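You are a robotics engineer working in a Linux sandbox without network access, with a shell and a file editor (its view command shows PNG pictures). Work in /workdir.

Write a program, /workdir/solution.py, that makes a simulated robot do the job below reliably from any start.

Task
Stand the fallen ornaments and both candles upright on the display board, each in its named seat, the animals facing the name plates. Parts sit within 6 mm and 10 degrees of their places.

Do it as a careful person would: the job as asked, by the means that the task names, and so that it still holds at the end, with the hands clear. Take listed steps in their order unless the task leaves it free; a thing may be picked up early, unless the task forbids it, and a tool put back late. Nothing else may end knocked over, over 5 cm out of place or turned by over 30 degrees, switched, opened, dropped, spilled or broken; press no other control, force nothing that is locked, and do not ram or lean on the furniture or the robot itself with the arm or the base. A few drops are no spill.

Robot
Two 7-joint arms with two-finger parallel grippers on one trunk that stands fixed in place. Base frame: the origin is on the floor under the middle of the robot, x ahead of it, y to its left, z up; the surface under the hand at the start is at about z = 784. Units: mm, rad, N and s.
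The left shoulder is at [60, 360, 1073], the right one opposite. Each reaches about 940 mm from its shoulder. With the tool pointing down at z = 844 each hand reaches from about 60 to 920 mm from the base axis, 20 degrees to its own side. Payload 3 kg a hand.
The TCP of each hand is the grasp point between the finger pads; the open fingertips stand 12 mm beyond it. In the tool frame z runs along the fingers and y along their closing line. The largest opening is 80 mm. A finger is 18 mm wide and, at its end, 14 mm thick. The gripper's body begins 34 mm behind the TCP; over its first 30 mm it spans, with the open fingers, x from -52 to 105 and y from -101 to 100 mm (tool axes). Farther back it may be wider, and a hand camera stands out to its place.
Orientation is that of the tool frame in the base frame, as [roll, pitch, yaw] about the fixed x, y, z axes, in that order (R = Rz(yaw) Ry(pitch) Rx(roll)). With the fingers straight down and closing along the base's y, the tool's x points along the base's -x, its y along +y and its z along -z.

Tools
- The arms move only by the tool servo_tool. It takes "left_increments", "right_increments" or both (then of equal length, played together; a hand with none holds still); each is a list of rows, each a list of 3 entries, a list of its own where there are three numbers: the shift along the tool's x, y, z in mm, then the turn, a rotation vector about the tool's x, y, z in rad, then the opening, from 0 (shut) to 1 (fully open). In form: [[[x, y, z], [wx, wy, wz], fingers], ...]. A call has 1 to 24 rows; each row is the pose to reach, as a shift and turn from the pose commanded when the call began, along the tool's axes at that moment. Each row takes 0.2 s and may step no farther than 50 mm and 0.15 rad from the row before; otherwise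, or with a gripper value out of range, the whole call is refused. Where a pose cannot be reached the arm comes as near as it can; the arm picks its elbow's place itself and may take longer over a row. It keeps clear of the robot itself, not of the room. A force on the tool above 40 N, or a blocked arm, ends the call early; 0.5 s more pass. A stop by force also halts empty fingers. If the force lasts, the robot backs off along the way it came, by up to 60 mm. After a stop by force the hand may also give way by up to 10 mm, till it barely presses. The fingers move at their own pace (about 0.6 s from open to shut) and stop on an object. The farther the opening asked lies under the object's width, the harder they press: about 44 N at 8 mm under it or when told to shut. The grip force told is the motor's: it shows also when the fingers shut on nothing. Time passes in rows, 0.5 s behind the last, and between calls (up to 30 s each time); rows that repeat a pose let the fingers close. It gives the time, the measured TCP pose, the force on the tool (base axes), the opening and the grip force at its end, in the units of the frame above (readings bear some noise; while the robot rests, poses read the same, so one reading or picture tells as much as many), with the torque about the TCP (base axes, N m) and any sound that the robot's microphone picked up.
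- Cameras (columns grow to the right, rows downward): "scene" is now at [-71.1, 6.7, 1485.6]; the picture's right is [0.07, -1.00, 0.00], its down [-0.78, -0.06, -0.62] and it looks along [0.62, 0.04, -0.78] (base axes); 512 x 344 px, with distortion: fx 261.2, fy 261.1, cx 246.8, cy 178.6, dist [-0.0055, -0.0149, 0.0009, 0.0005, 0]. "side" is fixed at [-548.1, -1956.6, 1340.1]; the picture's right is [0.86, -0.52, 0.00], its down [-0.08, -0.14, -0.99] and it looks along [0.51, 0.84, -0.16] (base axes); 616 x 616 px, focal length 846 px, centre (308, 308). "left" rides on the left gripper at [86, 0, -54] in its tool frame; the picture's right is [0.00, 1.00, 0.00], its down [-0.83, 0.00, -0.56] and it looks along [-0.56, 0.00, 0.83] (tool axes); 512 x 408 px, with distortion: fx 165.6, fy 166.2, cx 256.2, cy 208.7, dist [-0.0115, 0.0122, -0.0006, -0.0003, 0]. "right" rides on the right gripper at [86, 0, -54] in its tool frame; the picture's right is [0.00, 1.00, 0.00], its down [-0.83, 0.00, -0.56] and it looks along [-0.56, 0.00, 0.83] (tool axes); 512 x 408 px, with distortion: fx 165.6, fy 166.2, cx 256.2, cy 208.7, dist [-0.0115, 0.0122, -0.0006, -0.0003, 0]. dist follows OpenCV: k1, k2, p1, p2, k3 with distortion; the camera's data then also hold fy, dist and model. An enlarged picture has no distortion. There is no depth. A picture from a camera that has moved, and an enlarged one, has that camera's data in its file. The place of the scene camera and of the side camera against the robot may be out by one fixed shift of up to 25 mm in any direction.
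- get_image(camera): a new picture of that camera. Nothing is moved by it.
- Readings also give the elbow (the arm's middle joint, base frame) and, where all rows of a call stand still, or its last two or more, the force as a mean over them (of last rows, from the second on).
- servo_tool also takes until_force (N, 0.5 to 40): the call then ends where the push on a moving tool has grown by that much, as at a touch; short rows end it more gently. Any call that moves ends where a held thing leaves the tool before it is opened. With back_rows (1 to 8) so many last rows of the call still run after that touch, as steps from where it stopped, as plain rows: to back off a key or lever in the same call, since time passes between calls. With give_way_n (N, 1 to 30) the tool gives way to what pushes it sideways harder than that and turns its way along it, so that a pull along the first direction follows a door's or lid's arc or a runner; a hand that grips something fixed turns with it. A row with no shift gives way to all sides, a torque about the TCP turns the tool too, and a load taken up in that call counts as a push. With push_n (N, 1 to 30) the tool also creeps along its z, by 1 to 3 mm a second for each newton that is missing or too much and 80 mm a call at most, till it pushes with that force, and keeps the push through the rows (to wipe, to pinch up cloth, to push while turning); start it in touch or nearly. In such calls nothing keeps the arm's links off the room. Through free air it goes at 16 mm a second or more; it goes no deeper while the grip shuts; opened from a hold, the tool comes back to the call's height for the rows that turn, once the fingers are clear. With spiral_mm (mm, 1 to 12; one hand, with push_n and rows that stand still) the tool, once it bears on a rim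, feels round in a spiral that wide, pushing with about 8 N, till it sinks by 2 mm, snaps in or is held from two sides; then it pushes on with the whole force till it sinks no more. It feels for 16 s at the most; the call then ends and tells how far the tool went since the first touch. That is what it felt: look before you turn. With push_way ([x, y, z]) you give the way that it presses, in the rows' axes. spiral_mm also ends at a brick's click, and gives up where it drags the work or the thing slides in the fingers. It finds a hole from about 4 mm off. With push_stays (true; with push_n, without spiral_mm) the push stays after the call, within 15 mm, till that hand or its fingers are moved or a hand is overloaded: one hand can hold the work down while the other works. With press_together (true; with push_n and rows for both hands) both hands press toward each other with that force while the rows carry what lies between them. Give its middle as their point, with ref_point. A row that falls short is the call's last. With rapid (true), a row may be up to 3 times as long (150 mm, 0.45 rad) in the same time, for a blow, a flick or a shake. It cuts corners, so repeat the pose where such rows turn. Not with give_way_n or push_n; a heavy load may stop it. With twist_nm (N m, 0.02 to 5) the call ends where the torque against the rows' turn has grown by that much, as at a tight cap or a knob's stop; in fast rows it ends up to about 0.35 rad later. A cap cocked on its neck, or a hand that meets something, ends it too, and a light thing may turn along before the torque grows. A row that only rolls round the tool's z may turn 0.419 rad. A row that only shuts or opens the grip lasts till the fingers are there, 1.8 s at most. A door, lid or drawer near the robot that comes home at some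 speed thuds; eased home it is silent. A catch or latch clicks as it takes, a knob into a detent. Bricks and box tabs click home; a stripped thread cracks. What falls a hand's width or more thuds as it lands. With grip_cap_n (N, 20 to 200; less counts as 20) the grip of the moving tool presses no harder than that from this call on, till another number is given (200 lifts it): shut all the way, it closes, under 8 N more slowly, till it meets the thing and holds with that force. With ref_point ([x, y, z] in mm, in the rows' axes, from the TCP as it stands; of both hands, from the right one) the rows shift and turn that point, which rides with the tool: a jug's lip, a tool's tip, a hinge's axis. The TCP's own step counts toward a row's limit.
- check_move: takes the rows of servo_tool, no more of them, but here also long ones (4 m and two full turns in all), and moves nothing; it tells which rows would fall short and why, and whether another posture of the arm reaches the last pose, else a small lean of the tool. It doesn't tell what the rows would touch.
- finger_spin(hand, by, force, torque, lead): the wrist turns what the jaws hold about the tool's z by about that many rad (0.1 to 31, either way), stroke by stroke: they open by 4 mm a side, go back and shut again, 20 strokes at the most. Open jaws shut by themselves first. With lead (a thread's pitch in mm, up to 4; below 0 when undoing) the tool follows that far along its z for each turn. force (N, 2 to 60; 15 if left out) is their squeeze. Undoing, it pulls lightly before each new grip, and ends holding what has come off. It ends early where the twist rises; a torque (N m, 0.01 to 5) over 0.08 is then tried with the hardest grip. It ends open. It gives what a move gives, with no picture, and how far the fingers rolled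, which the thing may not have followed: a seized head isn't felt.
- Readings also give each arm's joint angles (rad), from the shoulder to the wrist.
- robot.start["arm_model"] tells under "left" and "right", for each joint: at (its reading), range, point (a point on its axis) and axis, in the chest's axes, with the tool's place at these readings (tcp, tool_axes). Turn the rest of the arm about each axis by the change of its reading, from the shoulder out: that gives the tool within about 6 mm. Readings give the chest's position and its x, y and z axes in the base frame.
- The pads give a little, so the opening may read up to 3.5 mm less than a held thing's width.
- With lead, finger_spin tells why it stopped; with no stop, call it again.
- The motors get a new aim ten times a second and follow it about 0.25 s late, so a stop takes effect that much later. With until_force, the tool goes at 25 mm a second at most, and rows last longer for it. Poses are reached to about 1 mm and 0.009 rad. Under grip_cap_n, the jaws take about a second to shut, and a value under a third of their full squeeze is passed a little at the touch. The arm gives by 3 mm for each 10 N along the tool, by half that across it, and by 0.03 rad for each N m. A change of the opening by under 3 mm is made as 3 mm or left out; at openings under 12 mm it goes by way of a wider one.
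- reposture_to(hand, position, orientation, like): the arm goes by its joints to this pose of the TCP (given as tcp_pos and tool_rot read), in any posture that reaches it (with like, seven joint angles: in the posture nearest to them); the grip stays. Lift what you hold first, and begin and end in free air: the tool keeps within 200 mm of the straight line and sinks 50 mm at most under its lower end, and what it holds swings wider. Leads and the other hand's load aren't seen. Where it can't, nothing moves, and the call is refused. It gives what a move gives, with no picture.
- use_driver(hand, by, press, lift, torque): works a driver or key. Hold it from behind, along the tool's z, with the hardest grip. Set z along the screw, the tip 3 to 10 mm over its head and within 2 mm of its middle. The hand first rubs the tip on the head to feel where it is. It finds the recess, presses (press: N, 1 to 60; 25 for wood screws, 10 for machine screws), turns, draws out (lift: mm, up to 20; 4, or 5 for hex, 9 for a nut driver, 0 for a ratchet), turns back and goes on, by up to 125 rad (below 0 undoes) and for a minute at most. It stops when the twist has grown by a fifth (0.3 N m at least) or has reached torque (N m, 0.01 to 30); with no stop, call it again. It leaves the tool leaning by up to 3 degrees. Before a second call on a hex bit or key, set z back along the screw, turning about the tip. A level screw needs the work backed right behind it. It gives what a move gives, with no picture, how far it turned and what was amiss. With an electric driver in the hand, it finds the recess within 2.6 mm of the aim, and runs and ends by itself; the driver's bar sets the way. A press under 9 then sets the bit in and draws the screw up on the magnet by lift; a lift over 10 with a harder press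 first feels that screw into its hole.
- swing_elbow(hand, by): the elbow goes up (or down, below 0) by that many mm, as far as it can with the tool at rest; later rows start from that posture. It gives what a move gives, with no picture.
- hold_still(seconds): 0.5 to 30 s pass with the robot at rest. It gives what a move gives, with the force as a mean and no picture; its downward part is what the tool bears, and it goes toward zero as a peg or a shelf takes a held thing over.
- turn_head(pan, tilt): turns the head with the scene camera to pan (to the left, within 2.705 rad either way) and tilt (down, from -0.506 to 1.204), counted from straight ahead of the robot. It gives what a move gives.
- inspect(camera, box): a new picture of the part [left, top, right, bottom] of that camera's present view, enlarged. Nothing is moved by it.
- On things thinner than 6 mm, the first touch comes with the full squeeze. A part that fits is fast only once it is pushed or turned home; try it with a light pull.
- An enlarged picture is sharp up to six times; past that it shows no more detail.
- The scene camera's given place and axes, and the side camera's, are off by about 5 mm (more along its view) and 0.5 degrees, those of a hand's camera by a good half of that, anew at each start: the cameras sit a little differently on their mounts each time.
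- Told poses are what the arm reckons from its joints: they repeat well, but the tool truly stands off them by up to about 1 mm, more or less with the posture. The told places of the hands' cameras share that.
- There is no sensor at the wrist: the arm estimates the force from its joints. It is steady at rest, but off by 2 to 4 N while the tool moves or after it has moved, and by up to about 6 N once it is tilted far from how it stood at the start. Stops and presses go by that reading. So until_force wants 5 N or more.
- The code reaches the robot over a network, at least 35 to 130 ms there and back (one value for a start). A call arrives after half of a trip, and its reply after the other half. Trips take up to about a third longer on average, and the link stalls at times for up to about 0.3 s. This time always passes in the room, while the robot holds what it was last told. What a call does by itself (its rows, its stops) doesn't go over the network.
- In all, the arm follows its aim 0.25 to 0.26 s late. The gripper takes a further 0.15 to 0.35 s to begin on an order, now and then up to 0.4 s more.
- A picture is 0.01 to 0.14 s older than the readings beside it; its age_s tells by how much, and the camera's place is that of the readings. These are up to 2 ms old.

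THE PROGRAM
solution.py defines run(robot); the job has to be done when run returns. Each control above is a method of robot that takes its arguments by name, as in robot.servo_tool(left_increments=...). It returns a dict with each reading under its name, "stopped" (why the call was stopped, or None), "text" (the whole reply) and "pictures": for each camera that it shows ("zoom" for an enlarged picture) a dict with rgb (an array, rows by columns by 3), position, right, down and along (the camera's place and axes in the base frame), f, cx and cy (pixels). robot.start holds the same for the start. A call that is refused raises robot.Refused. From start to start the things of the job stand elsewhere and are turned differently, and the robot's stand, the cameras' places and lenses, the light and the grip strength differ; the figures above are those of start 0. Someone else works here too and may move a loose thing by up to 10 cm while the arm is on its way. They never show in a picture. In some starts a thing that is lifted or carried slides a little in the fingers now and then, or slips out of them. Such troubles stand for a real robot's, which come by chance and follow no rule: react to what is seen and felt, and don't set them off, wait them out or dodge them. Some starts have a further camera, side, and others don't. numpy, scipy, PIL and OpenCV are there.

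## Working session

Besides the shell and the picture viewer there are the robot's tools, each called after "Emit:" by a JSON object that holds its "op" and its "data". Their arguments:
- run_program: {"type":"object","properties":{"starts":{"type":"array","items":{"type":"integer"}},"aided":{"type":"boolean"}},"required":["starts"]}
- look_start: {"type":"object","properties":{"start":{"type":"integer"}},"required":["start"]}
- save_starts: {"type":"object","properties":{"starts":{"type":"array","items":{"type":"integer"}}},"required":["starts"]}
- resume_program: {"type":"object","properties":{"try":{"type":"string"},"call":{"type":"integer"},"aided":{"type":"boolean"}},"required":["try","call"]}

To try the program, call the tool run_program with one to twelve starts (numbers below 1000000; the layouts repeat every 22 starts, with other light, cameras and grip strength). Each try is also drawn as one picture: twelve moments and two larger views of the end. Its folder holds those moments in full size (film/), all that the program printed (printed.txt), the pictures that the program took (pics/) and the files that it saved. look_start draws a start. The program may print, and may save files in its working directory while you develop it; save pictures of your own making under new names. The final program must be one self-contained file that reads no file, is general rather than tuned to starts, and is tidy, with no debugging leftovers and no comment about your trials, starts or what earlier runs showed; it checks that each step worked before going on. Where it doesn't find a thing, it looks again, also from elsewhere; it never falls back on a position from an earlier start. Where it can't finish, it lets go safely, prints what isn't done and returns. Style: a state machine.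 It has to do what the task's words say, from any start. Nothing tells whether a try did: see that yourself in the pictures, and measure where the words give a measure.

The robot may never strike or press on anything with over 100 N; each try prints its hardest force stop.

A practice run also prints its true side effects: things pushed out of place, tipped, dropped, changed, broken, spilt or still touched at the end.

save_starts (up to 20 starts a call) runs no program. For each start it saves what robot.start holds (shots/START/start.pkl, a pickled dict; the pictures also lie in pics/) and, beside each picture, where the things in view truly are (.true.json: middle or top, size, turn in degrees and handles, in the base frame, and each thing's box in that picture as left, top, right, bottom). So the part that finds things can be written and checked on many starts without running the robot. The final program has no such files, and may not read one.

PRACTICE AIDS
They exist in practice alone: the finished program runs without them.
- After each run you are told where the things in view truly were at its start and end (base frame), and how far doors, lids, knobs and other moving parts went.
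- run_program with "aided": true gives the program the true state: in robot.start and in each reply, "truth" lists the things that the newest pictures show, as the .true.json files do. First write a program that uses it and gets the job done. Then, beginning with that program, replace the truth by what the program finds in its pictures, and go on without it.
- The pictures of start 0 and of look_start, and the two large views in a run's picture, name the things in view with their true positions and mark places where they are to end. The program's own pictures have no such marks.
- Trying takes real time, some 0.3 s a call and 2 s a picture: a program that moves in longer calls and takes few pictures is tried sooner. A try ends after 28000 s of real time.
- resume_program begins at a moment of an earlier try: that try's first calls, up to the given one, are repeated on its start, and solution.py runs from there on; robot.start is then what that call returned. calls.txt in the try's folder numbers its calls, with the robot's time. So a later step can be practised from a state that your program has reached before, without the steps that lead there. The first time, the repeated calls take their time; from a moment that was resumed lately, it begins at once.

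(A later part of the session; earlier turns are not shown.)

```bash
cd /workdir && cat src/54_finder.py src/60_cell.py src/62_reach.py src/64_survey.py
```

```text
# -------------------------------------------------------- finding the things

LYING_PLAY = np.array([30, 30, 2.5, 0.1, 0.1, 0.5])
NEAR_SEARCH, WIDE_SEARCH = (6, 4, 3, 2, 1.5, 1.2), (12, 9, 6, 4, 3, 2, 1.5, 1.2)
HELD_PLAY = np.array([3, 0.6, 3, 0.05, 0.15, 0.03])


def fit(shape, guess, views, play, axes=np.eye(3), screens=(), reaches=NEAR_SEARCH):
    """Moves a thing from the guess until its outline lies on the edges in the views.

    The play says how far it may be off along and about the given axes (mm, then rad).
    """
    pivot, frame, change = pose(axes, apply(guess, shape.centre)), guess, np.zeros(6)
    for reach in reaches:
        rows, wanted = [np.diag(1 / play)], [-change / play]
        for view in views:
            points, normals, _ = visible_outline(shape, frame, view, screens)
            if len(points) > 10:
                offsets, clearness = view.edges(points, normals, reach)
                weights = robust(offsets, clearness, reach, 40) / (0.1 + np.linalg.norm(points[0] - view.eye) / 700)
                rows.append(sensitivity(shifted(pivot, axes @ change[:3]), points, normals) * weights[:, None])
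                wanted.append(offsets * weights)
        change += np.linalg.lstsq(np.vstack(rows), np.concatenate(wanted), rcond=None)[0]
        frame = pivot @ twist(change) @ inverse(pivot) @ guess
    return frame


def visible_outline(shape, frame, view, screens):
    if np.linalg.norm(apply(frame, shape.centre) - view.eye) < shape.radius + 5:
        return np.zeros((0, 3)), np.zeros((0, 3)), np.zeros(0, int)
    points, normals, parts = shape.outline(frame, view.eye)
    leaves = move_balls(frame, shape.foliage)
    seen = view.sees(points, [*screens, leaves])
    return points[seen], normals[seen], parts[seen]


def agreement(shape, frame, view, screens=()):
    """How well the picture bears out a pose, from 0 to 1: by edges on the outline and by colour within it."""
    points, normals, parts = visible_outline(shape, frame, view, screens)
    if len(points) < 25:
        return 0.0
    slack = max(0.8, np.linalg.norm(points[0] - view.eye) / view.focal)
    offsets, clearness = view.edges(points, normals, 3 * slack)
    on_edges = np.mean(np.minimum(1, 1.5 * clearness) * np.exp(-0.5 * (offsets / slack) ** 2))
    if shape.leafy:
        leaves = apply(frame, shape.foliage[:, :3])
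        leaves = leaves[view.sees(leaves)]
        coloured = min(1, 1.5 * view.sample(view.tint("leaf"), leaves[None]).mean()) if len(leaves) else on_edges
    else:
        signed = np.array([colour == shape.sign for colour, _ in shape.parts] + [False])[parts]
        across = points[signed, None] + normals[signed, None] * np.array([[-4], [-2], [3], [6]])
        coloured = (view.sample(view.tint(shape.sign), across) @ (0.5, 0.5, -0.4, -0.4)).mean() if signed.sum() > 5 else on_edges
    return float((0.65 * on_edges + 0.35 * coloured) * min(1, len(points) / 70))


def spots(view, shape):
    """Sight lines to the places where the picture has the shape's sign colour, the strongest first."""
    size = 0.3 * view.focal * (150 if shape.leafy else shape.least_width) / view.distance
    chance = cv2.GaussianBlur(cv2.resize(view.tint(shape.sign), None, fx=0.25, fy=0.25, interpolation=cv2.INTER_AREA), (0, 0), size / 4)
    peaks = np.argwhere((chance == ndimage.maximum_filter(chance, int(size) + 3)) & (chance > 0.15))
    peaks = peaks[np.argsort(-chance[tuple(peaks.T)])]
    rays = np.column_stack([(peaks[:, ::-1] * 4 + 1.5 - view.middle) / view.focal, np.ones(len(peaks))])
    return unit(rays) @ view.frame[:3, :3].T


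def slopes_doubled(image, full):
    """Edge directions with doubled angles, so that their sense does not count; edges of 'full' strength give 1."""
    across, down = (cv2.Sobel(image, cv2.CV_32F, *way).reshape(image.shape[:2] + (-1,)) / 8 for way in ((1, 0), (0, 1)))
    doubled = np.dstack([(across ** 2 - down ** 2).sum(2), (2 * across * down).sum(2)])
    return doubled / (np.linalg.norm(doubled, axis=2, keepdims=True) + full ** 2)


def sketch(shape, local, scale, half):
    """Draws the thing as seen along z: for each pixel, the number of the part that shows (0 for none)."""
    corners = shape.silhouettes(local, 16)[0]
    pieces = [(one[:, 2].mean(), number + 1, one) for number, one in enumerate(corners)]
    pieces += [(0, len(corners) + 2, rim) for rim in shape.disc_rims(local, np.zeros(3))]
    circle = np.array([(math.cos(angle), math.sin(angle), 0) for angle in np.arange(10) * math.pi / 5])
    pieces += [(ball[2], len(corners) + 1, ball[:3] + circle * ball[3]) for ball in move_balls(local, shape.foliage)]
    drawing = np.zeros((2 * half + 1,) * 2, np.uint8)
    for _, number, one in sorted(pieces, key=lambda piece: -piece[0]):
        pixels = one[:, :2] / np.maximum(one[:, 2:], 5) * scale + half
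        cv2.fillConvexPoly(drawing, (pixels * 8).astype(np.int32), number, shift=3)
    return drawing


def guesses(view, shape, ray, ground, screens, count=6):
    """The resting poses about a sight line whose sketches match the picture best."""
    def on_ray(frame, ray):
        sign = apply(frame, shape.sign_centre)
        return shifted(frame, view.eye + ray * (sign[2] - view.eye[2]) / ray[2] - sign)

    leafy = shape.leafy
    cell_size, slack = (4.0, 20) if leafy else (2.0, 13)
    half = int((np.linalg.norm(shape.balls[:, :3] - shape.sign_centre, axis=1) + shape.balls[:, 3]).max() / cell_size) + 5
    sight, distance = looking(view.eye, view.eye + ray), (ground + (90 if leafy else 20) - view.eye[2]) / ray[2]
    steps = np.arange(-half - slack, half + slack + 1) * cell_size
    plane = np.dstack([*np.meshgrid(steps, steps), np.full((len(steps),) * 2, distance)])
    plane = apply(sight, plane.reshape(-1, 3)).reshape(plane.shape)
    seen = view.sees(plane, screens).astype(np.float32)
    blur = max(0.5, 0.4 * cell_size * view.focal / distance)
    colours = [colour for colour, _ in shape.parts] + [shape.sign] + ["pale"] * bool(shape.discs)
    tints = {colour: view.sample(cv2.GaussianBlur(view.tint(colour), (0, 0), blur), plane) for colour in set(colours)}
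    gains = {colour: (tint - 0.35) * seen * (1 if colour == shape.sign else 0.4) for colour, tint in tints.items()}
    tones = view.sample(cv2.GaussianBlur(view.tones, (0, 0), blur), plane) * np.float32((1, 2.5, 2))
    slopes = slopes_doubled(tones, 0.06) * seen[..., None]
    numbers = {colour: np.array([False] + [one == colour for one in colours], np.float32) for colour in gains}
    found = []
    for rest in shape.rests:
        for yaw in range(0, 360 // (shape.folds if abs(rest[2, 2]) > 0.99 and not leafy else 1), 10):
            frame = on_ray(shape.resting(turn(Z, yaw) @ rest, Z * ground), ray)
            drawing = sketch(shape, inverse(sight) @ frame, distance / cell_size, half)
            body = ((drawing > 0) & (drawing != len(shape.parts) + 1)).astype(np.float32)
            contour = slopes_doubled(cv2.GaussianBlur(body, (0, 0), 0.9), 0.15)
            scores = cv2.matchTemplate(slopes, contour, cv2.TM_CCORR) * (6 if leafy else 1)
            for colour, gain in gains.items():
                scores += cv2.matchTemplate(gain, numbers[colour][drawing], cv2.TM_CCORR)
            row, column = np.unravel_index(scores.argmax(), scores.shape)
            found.append((scores.max(), on_ray(frame, plane[row + half, column + half] - view.eye)))
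    chosen = []
    for _, frame in sorted(found, key=lambda one: -one[0]):
        if len(chosen) < count and all(np.greater(difference(frame, other, shape.centre), (8, 14)).any() for other in chosen):
            chosen.append(frame)
    return chosen


# ------------------------------------------------------- what the robot knows

class Thing:
    """One thing of the job. Its pose is None while it is held or has not been found."""

    def __init__(self, name, shape):
        self.name, self.shape = name, shape
        self.pose = None
        self.last_seen = None
        self.seat = None
        self.picks = 0

    @property
    def balls(self):
        return move_balls(self.pose, self.shape.balls)

    @property
    def centre(self):
        return apply(self.pose, self.shape.centre)

    @property
    def upright(self):
        return self.pose[2, 2] > math.cos(12 * DEG)


class Cell:
    """The robot with its latest readings, and the places of everything round it."""

    def __init__(self, robot):
        self.robot, self.readings = robot, dict(robot.start)
        self.hands = {name: Hand(self, name) for name in HANDS}
        self.cameras = {name: Camera(self, name) for name in HANDS + ("scene",)}
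        self.things = [Thing(seat.name, SHAPES[seat.name]) for seat in SEATS]
        self.freshener = Thing("air freshener", FRESHENER)
        self.board = None

    def call(self, control, **arguments):
        try:
            reply = getattr(self.robot, control)(**arguments)
        except self.robot.Refused as refusal:
            raise Trouble(f"{control} was refused: {refusal}") from None
        self.readings.update(reply)
        return reply

    @property
    def table_height(self):
        return self.board[2, 3] - BOARD_THICKNESS

    def placed(self, without=()):
        return [thing for thing in self.things + [self.freshener] if thing.pose is not None and thing not in without]

    def screens(self, thing=None):
        return [other.balls for other in self.placed([thing])]

    def obstacles(self, hand=None, without=(), parked=False):
        """The room and the placed things, and for a given hand the other arm, as it stands or parked."""
        boxes = [(self.board, low, high) for low, high in FURNITURE] + [(np.eye(4), *ROBOT_STAND)]
        balls = [thing.balls for thing in self.placed(without)]
        if self.freshener.pose is None:
            boxes.append((self.board, *BEHIND_BOARD))
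        if hand:
            other_boxes, other_balls = hand.other.solid(hand.other.home if parked else None)
            boxes, balls = boxes + other_boxes, balls + other_balls
        return Obstacles(boxes, balls)


# ------------------------------------------------------------------ reaching

class Reach:
    """A hand's way to a pose: through free air to the entry, and straight on from there."""

    def __init__(self, hand, way, joints, cost, number):
        self.hand, self.entry, self.goal = hand, way[0], way[-1]
        self.joints, self.cost, self.number = joints, cost, number

    def enter(self):
        self.hand.travel(self.joints[0], self.entry)


def crowding(gaps, least, ample):
    """What it costs to pass this close to something; under the least gap it cannot be done."""
    return np.where(gaps < least, np.inf, 2 * (np.maximum(0, ample - gaps) / (ample - least)) ** 2)


def reaches(hand, ways, costs, obstacles, limit=96):
    """Yields those of the ways (n, k, 4, 4) that the arm can follow, roughly the cheapest first."""
    order = np.argsort(costs)[:min(limit, np.isfinite(costs).sum())]
    for first in range(0, len(order), 24):
        batch = order[first:first + 24]
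        joints, effort = hand.arm.postures(ways[batch, -1])
        links = hand.arm.outline(joints.reshape(-1, 7))[1]
        effort += crowding(obstacles.ball_gap(links), 10, 45).reshape(effort.shape)
        effort += costs[batch, None] + 0.06 * np.abs(joints - hand.joints).sum(2)
        for row in np.argsort(effort.min(1)):
            for column in np.argsort(effort[row])[:min(3, np.isfinite(effort[row]).sum())]:
                path = hand.arm.follow(joints[row, column], ways[batch[row]])
                if path is None:
                    continue
                tools, links = hand.arm.outline(path)
                own = ball_gaps(move_balls(tools, np.vstack([Gripper.at(OPENING).points, WRIST_BALLS])), hand.arm.column)
                if obstacles.ball_gap(links).min() > 8 and own.min() > 20:
                    yield Reach(hand, ways[batch[row]], path, effort[row, column], batch[row])
                    break


def viewpoints(hand, target, attitudes, distances):
    """Tool poses from which the hand's camera looks at the target; an attitude is (yaw, lean)."""
    mount = hand.cell.cameras[hand.name].mount
    tools = [hanging((0, 0, 0), yaw, lean) for yaw, lean in attitudes]
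    return np.array([shifted(tool, target - apply(tool @ mount, Z * distance)) for distance in distances for tool in tools])


def plan_look(hand, points, distance, earlier=(), subject=None):
    """A reach for a clear view of the points, from another side than the earlier eyes had."""
    cell, target = hand.cell, points.mean(0)
    attitudes = list(itertools.product(range(0, 360, 30), (0, 20, -20, 40)))
    tools = viewpoints(hand, target, attitudes, (distance, distance + 60, distance + 130))
    eyes = apply(tools, cell.cameras[hand.name].mount[:3, 3])
    obstacles, screens = cell.obstacles(hand, parked=True), np.vstack([hand.arm.column, *cell.screens(subject)])
    costs = crowding(obstacles.hand_gap(tools, hand.width), 20, 45) + np.linalg.norm(eyes - target, axis=1) / 120
    costs += [6 * screened(eye, points, screens).mean() for eye in eyes]
    costs += np.maximum(0, 0.7 - unit(eyes - target)[:, 2]) * 4
    for eye in earlier:
        apart = np.arccos(np.clip(unit(eyes - target) @ unit(eye - target), -1, 1)) / DEG
        costs += np.maximum(0, 50 - apart) / 12
    return next(reaches(hand, tools[:, None], costs, obstacles), None)


# ---------------------------------------------------- looking round the table

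BOARD_PLAY = (30, 30, 3, 0.0002, 0.0002, 0.05)
FIXED = (0.01,) * 3 + (0.00001,) * 3


def spot_board(cell):
    """Finds the board roughly with the head's camera. If that fails, the head turns and the hands draw back."""
    scene, (pan, tilt) = cell.cameras["scene"], cell.readings["head pan, tilt"]
    for draw_back in (False, True):
        for hand in cell.hands.values() if draw_back else ():
            hand.line(shifted(hand.tool, (min(0, 300 - hand.tool[0, 3]), 0, max(0, 1080 - hand.tool[2, 3]))), touch=TOUCH_N)
        for aside in (0, 0.35, -0.35):
            if abs(cell.readings["head pan, tilt"][0] - pan - aside) > 0.05:
                cell.call("turn_head", pan=pan + aside, tilt=tilt)
                scene.adopt(cell.call("get_image", camera="scene")["pictures"]["scene"])
            near = pose(None, (550, 0, TABLE_HEIGHT + BOARD_THICKNESS))
            board, score = match_board(scene.look(), near, 300, range(-24, 25, 3), 5)
            if score > 0.6:
                return board
    raise Trouble("the display board is not to be seen")


def board_balls(board, ys, radius):
    return move_balls(board, np.array([(0, y, 0, radius) for y in ys], float))


def measure_cast(view, board):
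    """The camera's colour cast, from the bare table in front of the board."""
    points = apply(board, [(x, y, -BOARD_THICKNESS) for x in range(-150, -80, 10) for y in range(-330, 331, 15)])
    points = points[view.sees(points)]
    if len(points) > 15:
        view.camera.cast[1:] = np.clip(np.median(view.sample(view.tones, points[None])[0], 0) - TABLE_TONE, -0.12, 0.12)[1:]


def board_views(hand):
    """Pictures of the board from several sides, taken with the hand's camera."""
    cell, views = hand.cell, []
    side = math.copysign(110, hand.arm.shoulder[1])
    for yaw, lean in ((0, 0), (0, 25), (80, 0), (170, -15), (-80, 0)):
        attitudes = [(yaw + more, lean) for more in (0, 15, -15)]
        tools = np.vstack([viewpoints(hand, apply(cell.board, (x, side, 0)), attitudes, (230, 270, 320)) for x in (-10, -70)])
        obstacles = cell.obstacles(hand)
        costs = crowding(obstacles.hand_gap(tools, hand.width), 25, 45) + np.arange(len(tools)) / 10
        reach = next(reaches(hand, tools[:, None], costs, obstacles), None)
        if reach:
            reach.enter()
            views.append(cell.cameras[hand.name].look(board_balls(cell.board, (side - 130, side + 130), 100)))
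            if len(views) == 1:
                board, score = match_board(views[0], cell.board, 60, range(-4, 5), 3)
                cell.board = board if score > 0.5 else cell.board
                measure_cast(views[0], cell.board)
    return views


def align_cameras(cell):
    """Finds the board exactly, and by it the errors in the mounts of all three cameras."""
    scene = cell.cameras["scene"]
    cell.board = spot_board(cell)
    views = []
    for hand in cell.hands.values():
        hand.other.park()
        views += board_views(hand)
        hand.park()
    cell.board, met = calibrate(cell.board, views, BOARD_PLAY, (4, 4, 4, 0.007, 0.007, 0.007), cell.screens())
    if met < 0.6:
        raise Trouble("the hands' cameras do not make out the board")
    whole = scene.look(board_balls(cell.board, (-300, 300), 130))
    seen, _ = match_board(whole, cell.board, 70, range(-3, 4), 3)
    scene.error = inverse(scene.mount) @ shifted(scene.frame, (cell.board - seen)[:3, 3])
    views = [scene.look(board_balls(cell.board, (y,), 100)) for y in (-220, 0, 220)]
    calibrate(cell.board, views, FIXED, (15, 15, 15, 0.009, 0.009, 0.009), cell.screens())
    measure_cast(whole, cell.board)
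```

```bash
cd /workdir && for f in dev/offline.py dev/fake.py dev/record.py dev/collect.py dev/common.py dev/f1.py dev/e4.py dev/e5.py dev/e6.py; do echo "#### $f"; cat $f; done; ls runs shots | head -80; nproc; free -g
```

```text
#### dev/offline.py
import pickle,sys,time,json,glob
sys.path.insert(0,'/workdir/tools')
from grid import grid
np.set_printoptions(precision=2,suppress=True,linewidth=200)
class OffCam:
    def __init__(s,name): s.name=name; s.error=np.eye(4); s.cast=np.zeros(3); s.hand=name in HANDS
def old_views(run,cams):
    out=[]
    for p in pickle.load(open(f'/workdir/runs/{run}/shots.pkl','rb')):
        if p['cam'] not in cams: continue
        boxes=[]
        for h,T,w in (('left',p['TL'],p['wl']),('right',p['TR'],p['wr'])): boxes+=(Gripper.at(w).in_view if h==p['cam'] else Gripper.at(w).boxes).moved(T)
        v=View(cams[p['cam']],p,boxes,np.vstack([move_balls(T,WRIST_BALLS) for T in (p['TL'],p['TR'])])); v.tag=p['tag']; v.rgb=p['rgb']; out.append(v)
    return out
def draw(v,pts,size=320,zoom=True,cols=None):
    uv=v.pixels(pts)
    if not len(uv): return np.zeros((size,size,3),np.uint8)
    c=(uv.min(0)+uv.max(0))/2; k=size/(np.ptp(uv,axis=0).max()*1.3)
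    if not zoom: c=v.size/2; k=size/v.size.max()
    M=np.array([[k,0,size/2-k*c[0]],[0,k,size/2-k*c[1]]])
    im=cv2.warpAffine(v.rgb[:,:,::-1].copy(),M,(size,size),flags=cv2.INTER_CUBIC); im=cv2.convertScaleAbs(im,alpha=110/max(im.mean(),50))
    for i,u in enumerate(uv@M[:,:2].T+M[:,2]): cv2.circle(im,tuple((u*8).astype(int)),5,(255,0,255) if cols is None or cols[i] else (0,255,0),-1,cv2.LINE_AA,3)
    return im
def six(T): return np.r_[T[:3,3],Rotation.from_matrix(T[:3,:3]).as_euler('xyz',degrees=True)]
def load_rec(run,final=True):
    d=pickle.load(open(glob.glob(f'/workdir/runs/{run}*/rec.pkl')[0],'rb')); cams={n:OffCam(n) for n in('left','right','scene')}
    for n,c in cams.items(): c.error=d['errors'][n]; c.cast=d['casts'][n]
    d['cams']=cams
    def view(i):
        r=d['views'][i]; p=dict(r['picture']); p['rgb']=cv2.imdecode(p['jpg'],1)
        v=View(cams[r['cam']],p,r['boxes'],r['balls']); v.rgb=p['rgb']; v.tag=r['tag']; v.rec=r; v.number=i; return v
    d['view']=view; d['tags']=[(r['cam'],r['tag']) for r in d['views']]
    d['of']=lambda tag,hand: [view(i) for i,(c,t) in enumerate(d['tags']) if t==tag and (c!='scene')==hand]
    return d
#### dev/fake.py
import pickle
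class FakeRefused(Exception): pass
class FakeRobot:
    Refused=FakeRefused
    def __init__(s,n):
        s.start=pickle.load(open(f'/workdir/shots/{n}/start.pkl','rb'))
        import json; s.start['truth']=json.load(open(f'/workdir/shots/{n}/pics/000_scene.true.json'))['things']
        s.r={k:v for k,v in s.start.items() if k not in('pictures','truth','arm_model')}; s.r['stopped']=None
        ch=pose(np.array(s.start['chest axes']).T,s.start['chest position']); s.arm={h:Arm(s.start['arm_model'][h],ch) for h in HANDS}; s.trace=[]
    def T(s,h): return pose(Rotation.from_euler('xyz',s.r[h+'_tool_rot']).as_matrix(),s.r[h+'_tcp_pos'])
    def set(s,h,T,q):
        s.r[h+'_tcp_pos']=T[:3,3].tolist(); s.r[h+'_tool_rot']=Rotation.from_matrix(T[:3,:3]).as_euler('xyz').tolist(); s.r[h+'_joint angles']=list(q)
    def reposture_to(s,hand,position,orientation,like):
        s.r['time_s']+=1+np.abs(np.array(like)-s.r[hand+'_joint angles']).max()/.6; s.trace.append((hand,np.round(position)))
        s.set(hand,pose(Rotation.from_euler('xyz',orientation).as_matrix(),position),like); return dict(s.r)
    def servo_tool(s,left_increments=None,right_increments=None,**kw):
        for h,rows in (('left',left_increments),('right',right_increments)):
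            if rows:
                T=s.T(h)@twist(np.r_[rows[-1][0],rows[-1][1]]); q=s.arm[h].follow(np.array(s.r[h+'_joint angles']),T[None]); s.r['time_s']+=.5+.2*len(rows)
                if q is not None: s.set(h,T,q[0])
                s.r[h+'_width']=80*rows[-1][2]
        return dict(s.r)
    def get_image(s,**k): return dict(s.r)
    inspect=get_image
#### dev/record.py

import pickle,time
np.set_printoptions(precision=2,suppress=True,linewidth=200)
def six(T): return np.r_[T[:3,3],Rotation.from_matrix(T[:3,:3]).as_euler('xyz',degrees=True)]
REC=[]; TAG=['']; LOG=open('log.txt','w')
def log(*a): print(*a,file=LOG,flush=True)
_vi=View.__init__
def _vinit(s,camera,picture,boxes,balls):
    _vi(s,camera,picture,boxes,balls); c=camera.cell; s.number=len(REC)
    REC.append(dict(picture={**{k:picture[k] for k in('position','right','down','along','f','cx','cy')},'jpg':cv2.imencode('.png',picture['rgb'])[1]},cam=camera.name,boxes=boxes,balls=balls,tag=TAG[0],
      truth=c.readings.get('truth'),error=camera.error.copy(),cast=camera.cast.copy(),board=c.board,time=c.readings['time_s'],
      things=[(t.name,t.pose) for t in c.things+[c.freshener]],hands={n:(h.tool,h.width,h.joints,h.load and h.load.name,h.load_pose) for n,h in c.hands.items()}))
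View.__init__=_vinit
def dump(c):
    pickle.dump(dict(views=REC,board=c.board,errors={n:k.error for n,k in c.cameras.items()},casts={n:k.cast for n,k in c.cameras.items()},
       start={k:v for k,v in c.robot.start.items() if k!='pictures'}),open('rec.pkl','wb'))
#### dev/collect.py
def run(robot):
    c=Cell(robot); t0=time.time()
    try:
        align_cameras(c); log('board',six(c.board),[(n,six(k.error),k.cast) for n,k in c.cameras.items()],time.time()-t0,c.readings['time_s'])
        sc=c.cameras['scene']; truth={}
        for k,y in enumerate((-170,170)):
            TAG[0]='over'; sc.look(move_balls(c.board,np.array([(250,y,30,190.)])))
        TAG[0]='all'; sc.look(move_balls(c.board,np.array([(x,y,30,150.) for x in(-220,300) for y in(-330,330)])))
        T=c.readings['truth']; items=[]
        for t in T:
            for n in ('lion','panda','rhino','tiger','candle','spray','flower'):
                if n in t['name'] and 'snuffer' not in t['name']: items.append((n+'s'*(n=='flower'),np.array(t['centre'])))
        items.append(('freshener',apply(c.board,(345,277,90))))
        for n,p in items:
            TAG[0]=n; sc.look([(*p,{'flowers':210,'freshener':150}.get(n,90))])
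        for n,p in items:
            h=c.hands['left' if p[1]>c.board[1,3]+30 else 'right']; eyes=[]; TAG[0]=n
            if n=='flowers': p=apply(c.board,(150,-225,20))
            h.other.park()
            for k in range(2):
                r=plan_look(h,p[None],300 if n in('freshener',) else 250,eyes)
                if r is None: log('no look',n); continue
                r.enter(); v=c.cameras[h.name].look([(*p,150 if n=='freshener' else 95)]); eyes.append(v.eye); log(n,v.eye-p,r.cost)
    finally: dump(c); log(time.time()-t0)
#### dev/common.py

import pickle
np.set_printoptions(precision=2,suppress=True,linewidth=200)
def six(T): return np.r_[T[:3,3],Rotation.from_matrix(T[:3,:3]).as_euler('xyz',degrees=True)]
def go(h,T,obst=None):
    q,c=h.arm.postures(T[None]); c=c[0]+0.05*np.abs(q[0]-h.joints).sum(1)
    c=c+1e3*(h.gap(q[0],obst or h.cell.obstacles(h),h.width)<0); q=q[0][c.argmin()]
    h.travel(q,T,obst); print('go',h.name,T[:3,3].round(),c.min().round(2),q.round(2),'dq',abs(h.joints-q).max().round(2))
def cell0(robot):
    c=Cell(robot); c.board=pose(None,(518,-35,801))
    P,E=pickle.load(open('/workdir/tools/poses0.pkl','rb'))
    return c,P,E
#### dev/f1.py
RUNS=['013_start1','014_start2','014_start12','014_start18','014_start19','014_start27']
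def truth_of(d):
    T={}
    for r in d['views']:
        for t in r['truth'] or ():
            for n in ('lion','panda','rhino','tiger','candle','spray bottle','flower'):
                if n in t['name'] and 'snuffer' not in t['name'] and 'small' not in t['name']: T[(n.split()[0]+'s'*(n=='flower'),t['tilt']<10)]=t
            if t['name']=='air freshener': T['freshener',True]=t
    return T
def ray_to(v,p): return unit(np.array(p)-v.eye)
def recal(run):
    d=load_rec(run); cams=d['cams']
    for n in HANDS: cams[n].error=np.eye(4)
    vs=[d['view'](i) for i,(c,t) in enumerate(d['tags']) if c!='scene' and not t]
    d['board'],m=calibrate(d['board'],vs,(30,30,3,.0002,.0002,.05),(4,4,4,.005,.005,.005))
    sv=[d['view'](i) for i,(c,t) in enumerate(d['tags']) if c=='scene' and not t][-3:]
    calibrate(d['board'],sv,FIXED,(15,15,15,.005,.005,.005))
    return d
def refine(make,theta,groups,sigma,reaches=(5,4,3,3,2,2,1.5,1.5,1.2),worth=60):
    theta=np.array(theta,float); t0=theta.copy(); n=len(theta)
    for it,reach in enumerate(reaches):
        s=make(theta); others=[make(theta+.01*e) for e in np.eye(n)]; D=np.array([(o.spheres-s.spheres)/.01 for o in others])
        DD=np.array([(np.array(o.discs,float).reshape(-1,3)-np.array(s.discs,float).reshape(-1,3))/.01 for o in others])
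        part=np.concatenate([[k]*len(sp) for k,(_,sp) in enumerate(s.parts)]); N=n+6*len(groups); H=np.diag(np.r_[1/np.broadcast_to(sigma,n)**2,np.tile([1e-2]*3+[1]*3,len(groups))]); g=np.zeros(N); g[:n]=(t0-theta)/np.broadcast_to(sigma,n)**2; st=[]
        for gi,G in enumerate(groups):
            for v in G['views']:
                p,nn,pa=visible_outline(s,G['pose'],v,G.get('screens',()))
                if len(p)<10: continue
                o,c=v.edges(p,nn,reach); w=robust(o,c,reach,worth)/(.1+np.linalg.norm(p[0]-v.eye)/700); pl=apply(inverse(G['pose']),p); nl=nn@G['pose'][:3,:3]
                sup=nl@s.spheres[:,:3].T+s.spheres[:,3]; sup=np.where(pa[:,None]==part,sup,-1e3); k=np.exp((sup-sup.max(1,keepdims=True))/.5)/(np.maximum(cdist(pl,s.spheres[:,:3])-s.spheres[:,3],0)+1); k/=k.sum(1,keepdims=True)
                J=np.zeros((len(p),N)); J[:,:n]=np.einsum('pj,tjc,pc->pt',k,D,np.c_[nl,np.ones(len(p))])
                for i in np.flatnonzero(pa==len(s.parts)):
                    j=np.argmin([abs(x[0]-pl[i,2]) for x in s.discs]); J[i,:n]=DD[:,j,0]*nl[i,2]+DD[:,j,1]*(unit(pl[i,:2])@nl[i,:2])
                J[:,n+6*gi:n+6*gi+6]=sensitivity(G['pose'],p,nn); J*=w[:,None]; H+=J.T@J; g+=J.T@(o*w); st.append(np.sqrt(np.average(o*o,weights=w*w+1e-9)))
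        x=np.linalg.solve(H,g); theta+=x[:n]*(it>0)
        for gi,G in enumerate(groups): G['pose']=G['pose']@twist(x[n+6*gi:n+6*gi+6])
    print(theta.round(1).tolist(),np.mean(st).round(2)); return make(theta)
def recs():
    D={}; C=pickle.load(open('/workdir/tools/recal.pkl','rb'))
    for r in RUNS:
        d=D[r]=load_rec(r); d['board']=C[r][0]
        for n,e in C[r][1].items(): d['cams'][n].error=e
    return D
#### dev/e4.py
def mutual(a,b):
    rel=inverse(a.tool)@b.tool
    return min(min(A.boxes.distance(apply(rel,B.fine_points[:,:3])).min(),B.boxes.distance(apply(inverse(rel),A.fine_points[:,:3])).min()) for A,B in ((Gripper.at(a.width),Gripper.at(b.opening)),(Gripper.at(a.width+8),Gripper.at(b.width))))
def run(robot):
    c=Cell(robot); L,R=c.hands['left'],c.hands['right']
    s=SHAPES['panda']; G=s.grasps; P=s.resting(turn(X,-104),(0,0,0))
    low=lambda g,P:apply(P@g.tool,Gripper.at(g.opening).points[:,:3])[:,2].min()
    picks=[g for g in G if low(g,P)>2.5 and (P@g.tool)[0,0]<0]; st=[g for g in G if low(g,np.eye(4))>6 and g.tool[0,3]>15]
    m,a,b=max(((mutual(a,b),a,b) for a in picks for b in st),key=lambda r:r[0]); print(m,a.tool,b.tool)
    best=[]
    for yaw in range(0,360,30):
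        for roll in (-104,-80,-60,-40):
            for pitch in(-30,0):
                T=pose(turn(Z,yaw)@turn(Y,pitch)@turn(X,roll),(360,0,930)); best.append(T)
    best=np.array(best); ca=R.arm.postures(best@a.tool)[1].min(1); cb=L.arm.postures(best@b.tool)[1].min(1)
    side=apply(best@b.tool,(0,0,-200))[:,1]-apply(best@a.tool,(0,0,-200))[:,1]
    k=np.argmin(ca+cb-side/200); T=best[k]; print(k,ca[k],cb[k],side[k])
    R.open(a.width); L.open(b.opening)
    go(R,T@a.tool); go(L,backed(T@b.tool,90)); robot.get_image(camera='scene')
    for d in (50,30,15,5,0,-3,-6,-9,-12):
        tg=backed(T@b.tool,d)
        try: hit=L.line(tg,touch=6)
        except Trouble as e: print('trouble',e, c.readings['text'][-400:]); hit=True
        print(d,hit,np.array(difference(L.tool,tg)),np.array(difference(R.tool,T@a.tool)),L.reading('contact_force'))
        if d==0 or hit: robot.inspect(camera='scene',box=[200,150,340,260]); robot.get_image(camera='left')
        if hit: break
#### dev/e5.py
def run(robot):
    c,P,E=cell0(robot); L,R=c.hands['left'],c.hands['right']
    for t in c.things: t.pose=P[t.name].pop()
    c.freshener.pose=pose(None,(860,240,784))
    pot=c.things[-1]
    def G(phi,x,z):
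        g=tool_pose(np.array([x,0.,z]),turn(Y,-phi)@X,Y)
        return g@pose(turn(Z,180)) if g[2,0]>0 else g
    T=pot.pose@G(12,-20,30)
    go(R,backed(T,70)@pose(None,(25,0,0)))
    R.line(backed(T,25)); R.line(T)
    def snap():
        im=robot.inspect(camera='side',box=[330,290,490,450])['pictures']['zoom']['rgb'].astype(np.float32).mean(2)
        w=im.shape[1]; return np.ascontiguousarray(im[int(.2*w):int(.65*w),int(.65*w):])
    for phi,x,z0 in ((-10,-24,18),(-20,-24,8),(0,-24,32),(10,-24,40)):
        R.line(pot.pose@G(phi,x,z0-4)); ref=snap()
        for z in range(z0,z0+24,2):
            R.line(pot.pose@G(phi,x,z),touch=8)
            s=cv2.phaseCorrelate(ref.copy(),snap())[0]
            if abs(s[0])>.15:
                own=inverse(pot.pose)@R.tool
                print('leaf',phi,x,z,np.array(s),six(own),'model',(Gripper.at(80).boxes.distance(apply(inverse(own),pot.shape.foliage[:,:3]))-pot.shape.foliage[:,3]).min())
                pot.pose=pot.pose@pose(None,(0,0,s[0]/1.45)); R.line(R.tool@pose(None,(8,0,0))); break
    R.line(pot.pose@G(12,-20,24)); R.line(backed(R.tool,70))
    first=True
    for ph,z,up in((-10,22,0),(-10,22,20),(-10,22,45),(0,30,0),(0,22,0),(-20,14,0),(10,30,0)):
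        S=c.board@pose(turn(Z,90),SEATS[-1].centre-Z*6+(-190,0,up))@G(ph,-24,z)
        if first: go(R,shifted(S,(0,-50,0))); first=False
        R.line(shifted(S,(0,-50,0))); R.line(shifted(S,(0,-25,0)))
        hit=R.line(shifted(S,(0,40,0)),step=1.5,touch=6)
        pts=apply(R.tool,Gripper.at(80).fine_points[:,:3]); d=c.obstacles().boxes.distance(pts)
        print('edge',ph,z,up,hit,(R.tool-S)[:3,3],R.reading('contact_force'),'model',d.min().round(1),Gripper.at(80).fine_points[d.argmin(),:3]); robot.inspect(camera='side',box=[230,350,390,510])
        R.line(shifted(S,(0,-50,0)))
#### dev/e6.py
def run(robot):
    c=Cell(robot); c.board=pose(None,(518,65,800.6)); h=c.hands['left']; h.park(); cam=c.cameras['left']
    try:
      for yaw,lean,dist in ((0,0,230),(0,25,230),(80,0,270),(170,-15,270),(-80,0,270),(0,0,370),(0,0,150)):
        T=viewpoints(h,apply(c.board,(-30,110,0)),[(yaw,lean)],(dist,)); r=next(reaches(h,T[:,None],np.zeros(1),c.obstacles(h))); r.enter()
        ref=None; out=[]
        for wait in (0,0,1,1):
            if wait: c.call('hold_still',seconds=wait)
            p=c.call('inspect',camera='left',box=[176,140,336,268])['pictures']['zoom']; im=p['rgb'].astype(np.float32).mean(2)
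            if ref is None: ref=im; T0=camera_frame(p)
            s=np.array(cv2.phaseCorrelate(ref.copy(),im.copy(),cv2.createHanningWindow(im.shape[::-1],cv2.CV_32F))[0])*dist/p['f']
            print(yaw,lean,wait,p.get('age_s'),'shift',s,'told',six(inverse(T0)@camera_frame(p)),'mount',six(inverse(h.tool)@camera_frame(p)))
    finally: pass
runs:
002_start1
004_start0
005_start0
006_start0
007_start0
008_start0
009_start0
010_start0
011_start0
012_start0
013_start1
014_start12
014_start18
014_start19
014_start2
014_start27
015_start1

shots:
0
1
10
11
12
13
14
15
16
17
18
19
2
20
21
22
23
24
25
26
27
28
29
3
30
31
32
33
34
35
36
37
38
39
4
5
6
7
8
9
2
               total        used        free      shared  buff/cache   available
Mem:               3           0           3           0           0           3
Swap:              0           0           0
```

View /workdir/start0/pics/000_scene.png

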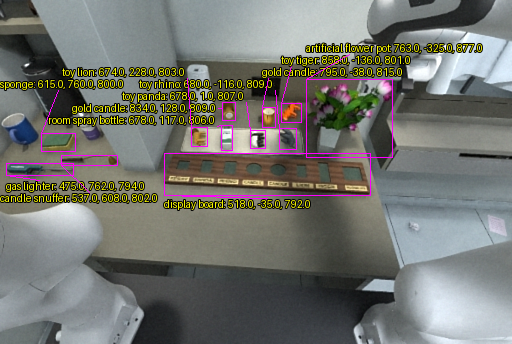

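```bash
cd /workdir && cat > /tmp/l.py <<'E'
import json
for n in range(22):
    T=json.load(open(f'/workdir/shots/{n}/pics/000_scene.true.json'))['things']
    b=[t for t in T if 'board' in t['name']][0]; by=b['centre'][1]
    if n==0:
        for t in T: print(t)
    s=f'{n:2d} by={by:4.0f} '
    for k in ('lion','panda','rhino','spray','tiger','gold candle','flower'):
        for t in T:
            if k in t['name']: s+=f"| {k[:4]} {t['centre'][0]:.0f},{t['centre'][1]-by:.0f},{t['centre'][2]:.0f} y{t.get('turn',t.get('yaw',0)):.0f} t{t['tilt']:.0f} "
    print(s)
E
python3 /tmp/l.py; cat > /tmp/p.py <<'E'
P=pickle.load(open('/workdir/tools/poses1.pkl','rb'))
for r,v in P.items():
    print(r,type(v))
    if isinstance(v,dict):
        for k,x in v.items(): print('  ',k,six(x))
    else: print(v)
E
tools/run.sh /tmp/p.py | head -70
```

```text
{'name': 'room spray bottle', 'centre': [678.0, 117.0, 806.0], 'size': [36.0, 36.0, 108.0], 'yaw': -84.0, 'tilt': 90, 'foot_top_z': [788.0, 824.0], 'box': [221, 125, 232, 150]}
{'name': 'toy panda', 'centre': [678.0, 1.0, 807.0], 'size': [89.0, 36.0, 57.0], 'yaw': -1.0, 'tilt': 103, 'foot_top_z': [780.0, 833.0], 'box': [250, 130, 265, 148]}
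{'name': 'toy rhino', 'centre': [680.0, -116.0, 809.0], 'size': [103.0, 40.0, 55.0], 'yaw': -170.0, 'tilt': 119, 'foot_top_z': [772.0, 845.0], 'box': [279, 128, 296, 149]}
{'name': 'gold candle', 'centre': [834.0, 128.0, 809.0], 'size': [51.0, 51.0, 62.0], 'yaw': -79.0, 'tilt': 89, 'foot_top_z': [780.0, 837.0], 'box': [222, 102, 235, 120]}
{'name': 'gold candle', 'centre': [795.0, -38.0, 815.0], 'size': [51.0, 51.0, 62.0], 'yaw': -87.0, 'tilt': 0, 'foot_top_z': [784.0, 846.0], 'box': [262, 107, 275, 127]}
{'name': 'toy lion', 'centre': [674.0, 228.0, 803.0], 'size': [102.0, 34.0, 62.0], 'yaw': 7.0, 'tilt': 85, 'foot_top_z': [783.0, 824.0], 'box': [191, 127, 207, 146]}
{'name': 'toy tiger', 'centre': [858.0, -136.0, 801.0], 'size': [140.0, 35.0, 60.0], 'yaw': 158.0, 'tilt': 87, 'foot_top_z': [782.0, 820.0], 'box': [281, 103, 301, 122]}
{'name': 'artificial flower pot', 'centre': [763.0, -325.0, 877.0], 'size': [278.0, 215.0, 326.0], 'yaw': -104.0, 'tilt': 84, 'foot_top_z': [752.0, 1001.0], 'box': [306, 79, 392, 157]}
{'name': 'lighter trigger', 'centre': [472.0, 793.0, 794.0], 'handles': [[472.0, 789.0, 794.0]], 'moves': 'slides', 'axis': [0.0, 1.0, 0.0], 'now': -0.0, 'shut_open': [0.0, 7.0]}
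{'name': 'gas lighter', 'centre': [475.0, 762.0, 794.0], 'size': [235.0, 43.0, 20.0], 'yaw': -90.0, 'tilt': 0, 'foot_top_z': [784.0, 804.0], 'box': [6, 163, 73, 175]}
{'name': 'candle snuffer', 'centre': [537.0, 608.0, 802.0], 'size': [204.0, 27.0, 36.0], 'yaw': -88.0, 'tilt': 0, 'foot_top_z': [784.0, 820.0], 'box': [61, 155, 117, 165]}
{'name': 'display board', 'centre': [518.0, -35.0, 792.0], 'size': [680.0, 130.0, 17.0], 'yaw': -90.0, 'tilt': 0, 'foot_top_z': [784.0, 801.0], 'box': [164, 153, 370, 195]}
{'name': 'sponge', 'centre': [615.0, 760.0, 800.0], 'corners': [[651.0, 720.0, 787.0], [639.0, 808.0, 787.0], [579.0, 800.0, 801.0], [592.0, 711.0, 813.0]], 'top_z': 816.0, 'box': [41, 133, 75, 151]}
 0 by= -35 | lion 674,263,803 y7 t85 | pand 678,36,807 y-1 t103 | rhin 680,-81,809 y-170 t119 | spra 678,152,806 y-84 t90 | tige 858,-101,801 y158 t87 | gold 834,163,809 y-79 t89 | gold 795,-3,815 y-87 t0 | flow 763,-290,877 y-104 t84 
 1 by=  65 | lion 673,261,803 y5 t85 | pand 670,34,807 y-3 t103 | rhin 668,-84,809 y-172 t119 | spra 673,149,806 y-86 t90 | tige 852,-80,801 y171 t87 | gold 840,142,809 y-89 t89 | gold 813,32,815 y-61 t0 | flow 763,-290,877 y-104 t84 
 2 by=  65 | lion 678,260,803 y6 t85 | pand 680,33,807 y-1 t103 | rhin 681,-85,809 y-171 t119 | spra 681,148,806 y-84 t90 | tige 851,-87,801 y164 t87 | gold 822,165,809 y-84 t89 | gold 816,16,815 y-113 t0 | flow 763,-290,877 y-104 t84 
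 3 by=  65 | lion 677,237,803 y6 t85 | pand 677,10,807 y-2 t103 | rhin 677,-108,809 y-171 t119 | spra 679,125,806 y-85 t90 | tige 852,-111,801 y165 t87 | gold 833,142,809 y-86 t89 | gold 809,-2,815 y-107 t0 | flow 763,-290,877 y-104 t84 
 4 by=  65 | lion 671,234,803 y7 t85 | pand 675,7,807 y-1 t103 | rhin 677,-110,809 y-170 t119 | spra 675,122,806 y-84 t90 | tige 862,-89,801 y156 t87 | gold 823,141,809 y-110 t89 | gold 830,51,815 y-69 t0 | flow 763,-290,877 y-104 t84 
 5 by=  65 | lion 674,232,803 y6 t85 | pand 677,5,807 y-1 t103 | rhin 678,-113,809 y-171 t119 | spra 677,120,806 y-84 t90 | tige 869,-94,801 y165 t87 | gold 841,173,809 y-116 t89 | gold 798,0,815 y-94 t0 | flow 763,-290,877 y-104 t84 
 6 by=  65 | lion 672,238,803 y6 t85 | pand 672,10,807 y-2 t103 | rhin 671,-107,809 y-172 t119 | spra 674,126,806 y-85 t90 | tige 855,-89,801 y174 t87 | gold 824,97,809 y-88 t89 | gold 812,14,815 y-52 t0 | flow 763,-290,877 y-104 t84 
 7 by=  65 | lion 674,257,803 y7 t85 | pand 678,30,807 y-1 t103 | rhin 680,-87,809 y-170 t119 | spra 678,146,806 y-84 t90 | tige 855,-91,801 y148 t87 | gold 812,136,809 y-95 t89 | gold 821,24,815 y-62 t0 | flow 763,-290,877 y-104 t84 
 8 by=  65 | lion 672,252,803 y5 t85 | pand 670,25,807 y-3 t103 | rhin 668,-93,809 y-172 t119 | spra 673,140,806 y-86 t90 | tige 870,-101,801 y157 t87 | gold 800,138,809 y-98 t89 | gold 798,8,815 y-65 t0 | flow 763,-290,877 y-104 t84 
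 9 by=  65 | lion 672,237,803 y6 t85 | pand 672,10,807 y-2 t103 | rhin 671,-107,809 y-172 t119 | spra 674,126,806 y-85 t90 | tige 851,-110,801 y159 t87 | gold 816,106,809 y-53 t89 | gold 815,14,815 y-92 t0 | flow 763,-290,877 y-104 t84 
10 by=  65 | lion 673,259,803 y5 t85 | pand 670,32,807 y-3 t103 | rhin 668,-85,809 y-172 t119 | spra 674,147,806 y-86 t90 | tige 863,-93,801 y175 t87 | gold 834,136,809 y-110 t89 | gold 820,47,815 y-51 t0 | flow 763,-290,877 y-104 t84 
11 by=  65 | lion 672,237,803 y6 t85 | pand 672,10,807 y-2 t103 | rhin 671,-107,809 y-172 t119 | spra 674,126,806 y-85 t90 | tige 860,-111,801 y169 t87 | gold 802,175,809 y-54 t89 | gold 813,2,815 y-100 t0 | flow 763,-290,877 y-104 t84 
('013_start1', 'spray', False) <class 'tuple'>
(array([[ -0.08,  -0.01,   1.  , 620.27],
       [  1.  ,  -0.01,   0.08, 208.1 ],
       [  0.01,   1.  ,   0.01, 800.58],
       [  0.  ,   0.  ,   0.  ,   1.  ]]), [27, 28, 18])
('013_start1', 'panda', False) <class 'tuple'>
(array([[  1.  ,   0.02,   0.05, 654.52],
       [ -0.04,  -0.27,   0.96,  70.31],
       [  0.03,  -0.96,  -0.27, 809.28],
       [  0.  ,   0.  ,   0.  ,   1.  ]]), [29, 30, 19])
('013_start1', 'rhino', False) <class 'tuple'>
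(array([[ -0.98,  -0.17,   0.06, 679.76],
       [ -0.14,   0.49,  -0.86,   7.07],
       [  0.12,  -0.86,  -0.5 , 815.34],
       [  0.  ,   0.  ,   0.  ,   1.  ]]), [31, 32, 20])
('013_start1', 'candle', False) <class 'tuple'>
(array([[  0.01,   0.02,   1.  , 809.64],
       [ -0.97,  -0.24,   0.01, 204.89],
       [  0.24,  -0.97,   0.02, 804.26],
       [  0.  ,   0.  ,   0.  ,   1.  ]]), [33, 34, 21])
('013_start1', 'candle', True) <class 'tuple'>
(array([[  0.95,   0.32,  -0.01, 813.45],
       [ -0.32,   0.95,  -0.  ,  95.96],
       [  0.  ,   0.  ,   1.  , 781.06],
       [  0.  ,   0.  ,   0.  ,   1.  ]]), [35, 36, 22])
('013_start1', 'lion', False) <class 'tuple'>
(array([[  1.  ,   0.02,  -0.09, 668.35],
       [  0.09,   0.07,   0.99, 292.81],
       [  0.02,  -1.  ,   0.07, 795.99],
       [  0.  ,   0.  ,   0.  ,   1.  ]]), [37, 38, 23])
('013_start1', 'tiger', False) <class 'tuple'>
(array([[ -0.99,  -0.07,   0.16, 849.02],
       [  0.16,  -0.02,   0.99, -44.35],
       [ -0.06,   1.  ,   0.03, 796.13],
       [  0.  ,   0.  ,   0.  ,   1.  ]]), [39, 40, 24])
('013_start1', 'flowers', False) <class 'tuple'>
(array([[   0.08,    0.23,    0.97,  618.02],
       [   0.02,    0.97,   -0.23, -147.32],
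       [  -1.  ,    0.03,    0.07,  808.83],
       [   0.  ,    0.  ,    0.  ,    1.  ]]), [41, 42, 25])
('013_start1', 'freshener', True) <class 'tuple'>
(array([[   0.52,   -0.83,    0.23, 1097.05],
       [   0.81,    0.56,    0.18,  379.62],
       [  -0.27,    0.09,    0.96,  800.38],
       [   0.  ,    0.  ,    0.  ,    1.  ]]), [43, 44, 26])
('014_start2', 'spray', False) <class 'tuple'>
(array([[ -0.1 ,   0.  ,   1.  , 618.51],
       [  1.  ,   0.01,   0.1 , 206.48],
       [ -0.01,   1.  ,  -0.  , 803.52],
       [  0.  ,   0.  ,   0.  ,   1.  ]]), [27, 28, 18])
('014_start2', 'panda', False) <class 'tuple'>
(array([[  1.  ,   0.03,   0.03, 665.2 ],
       [ -0.02,  -0.26,   0.97,  70.1 ],
       [  0.04,  -0.97,  -0.26, 811.27],
       [  0.  ,   0.  ,   0.  ,   1.  ]]), [29, 30, 19])
('014_start2', 'rhino', False) <class 'tuple'>
(array([[ -0.98,  -0.18,   0.08, 691.54],
       [ -0.16,   0.48,  -0.86,   6.22],
       [  0.12,  -0.86,  -0.5 , 817.9 ],
       [  0.  ,   0.  ,   0.  ,   1.  ]]), [31, 32, 20])
('014_start2', 'candle', False) <class 'tuple'>
(array([[  0.1 ,   0.05,   0.99, 791.24],
       [ -0.97,  -0.22,   0.11, 226.01],
       [  0.22,  -0.97,   0.03, 806.43],
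       [  0.  ,   0.  ,   0.  ,   1.  ]]), [33, 34, 21])
('014_start2', 'candle', True) <class 'tuple'>
(array([[  1.  ,   0.  ,   0.  , 816.69],
       [ -0.  ,   1.  ,  -0.  ,  80.82],
       [ -0.  ,   0.  ,   1.  , 782.99],
       [  0.  ,   0.  ,   0.  ,   1.  ]]), [35, 36, 22])Traceback (most recent call last):
  File "/tmp/l.py", line 10, in <module>
    if k in t['name']: s+=f"| {k[:4]} {t['centre'][0]:.0f},{t['centre'][1]-by:.0f},{t['centre'][2]:.0f} y{t.get('turn',t.get('yaw',0)):.0f} t{t['tilt']:.0f} "
                                                                                                                                              ~^^^^^^^^
KeyError: 'tilt'
```

```bash
cd /workdir && cat tools/grid.py && cat > /tmp/v.py <<'E'
d=load_rec('014_start2')
ims=[d['of']('all',False)[0].rgb[:,:,::-1]]+[v.rgb[:,:,::-1] for v in d['of']('over',False)]+[d['of']('flowers',False)[0].rgb[:,:,::-1]]+[v.rgb[:,:,::-1] for v in d['of']('freshener',False)+d['of']('flowers',True)[:1]]
print([i.shape for i in ims])
ims=[cv2.resize(i,(600,403)) for i in ims]
cv2.imwrite('/workdir/viz/m.png',np.vstack([np.hstack(ims[:3]),np.hstack(ims[3:6])]))
E
tools/run.sh /tmp/v.py && echo ok
```

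```text
import sys,cv2,numpy as np,pickle
def grid(ims,cols,out,cell=None,labels=None):
    H=max(i.shape[0] for i in ims);W=max(i.shape[1] for i in ims)
    if cell: 
        k=cell/W; ims=[cv2.resize(i,None,fx=k,fy=k,interpolation=cv2.INTER_AREA if k<1 else cv2.INTER_CUBIC) for i in ims];H=max(i.shape[0] for i in ims);W=max(i.shape[1] for i in ims)
    rows=-(-len(ims)//cols);G=np.zeros((rows*H,cols*W,3),np.uint8)
    for k,i in enumerate(ims):
        y,x=k//cols*H,k%cols*W;G[y:y+i.shape[0],x:x+i.shape[1]]=i
        cv2.putText(G,str(labels[k] if labels else k),(x+3,y+15),0,0.5,(0,255,255),1)
    cv2.imwrite(out,G)
if __name__=='__main__':
    sh=pickle.load(open(sys.argv[1]+'/shots.pkl','rb'))
    idx=eval(sys.argv[4]) if len(sys.argv)>4 else range(len(sh))
    grid([sh[i]['rgb'][:,:,::-1] for i in idx],int(sys.argv[2]),'viz/m.png',int(sys.argv[3]),[f"{i} {sh[i].get('tag','')}" for i in idx])
[(346, 512, 3), (346, 512, 3), (346, 512, 3), (346, 512, 3), (346, 512, 3), (410, 512, 3)]
ok
```

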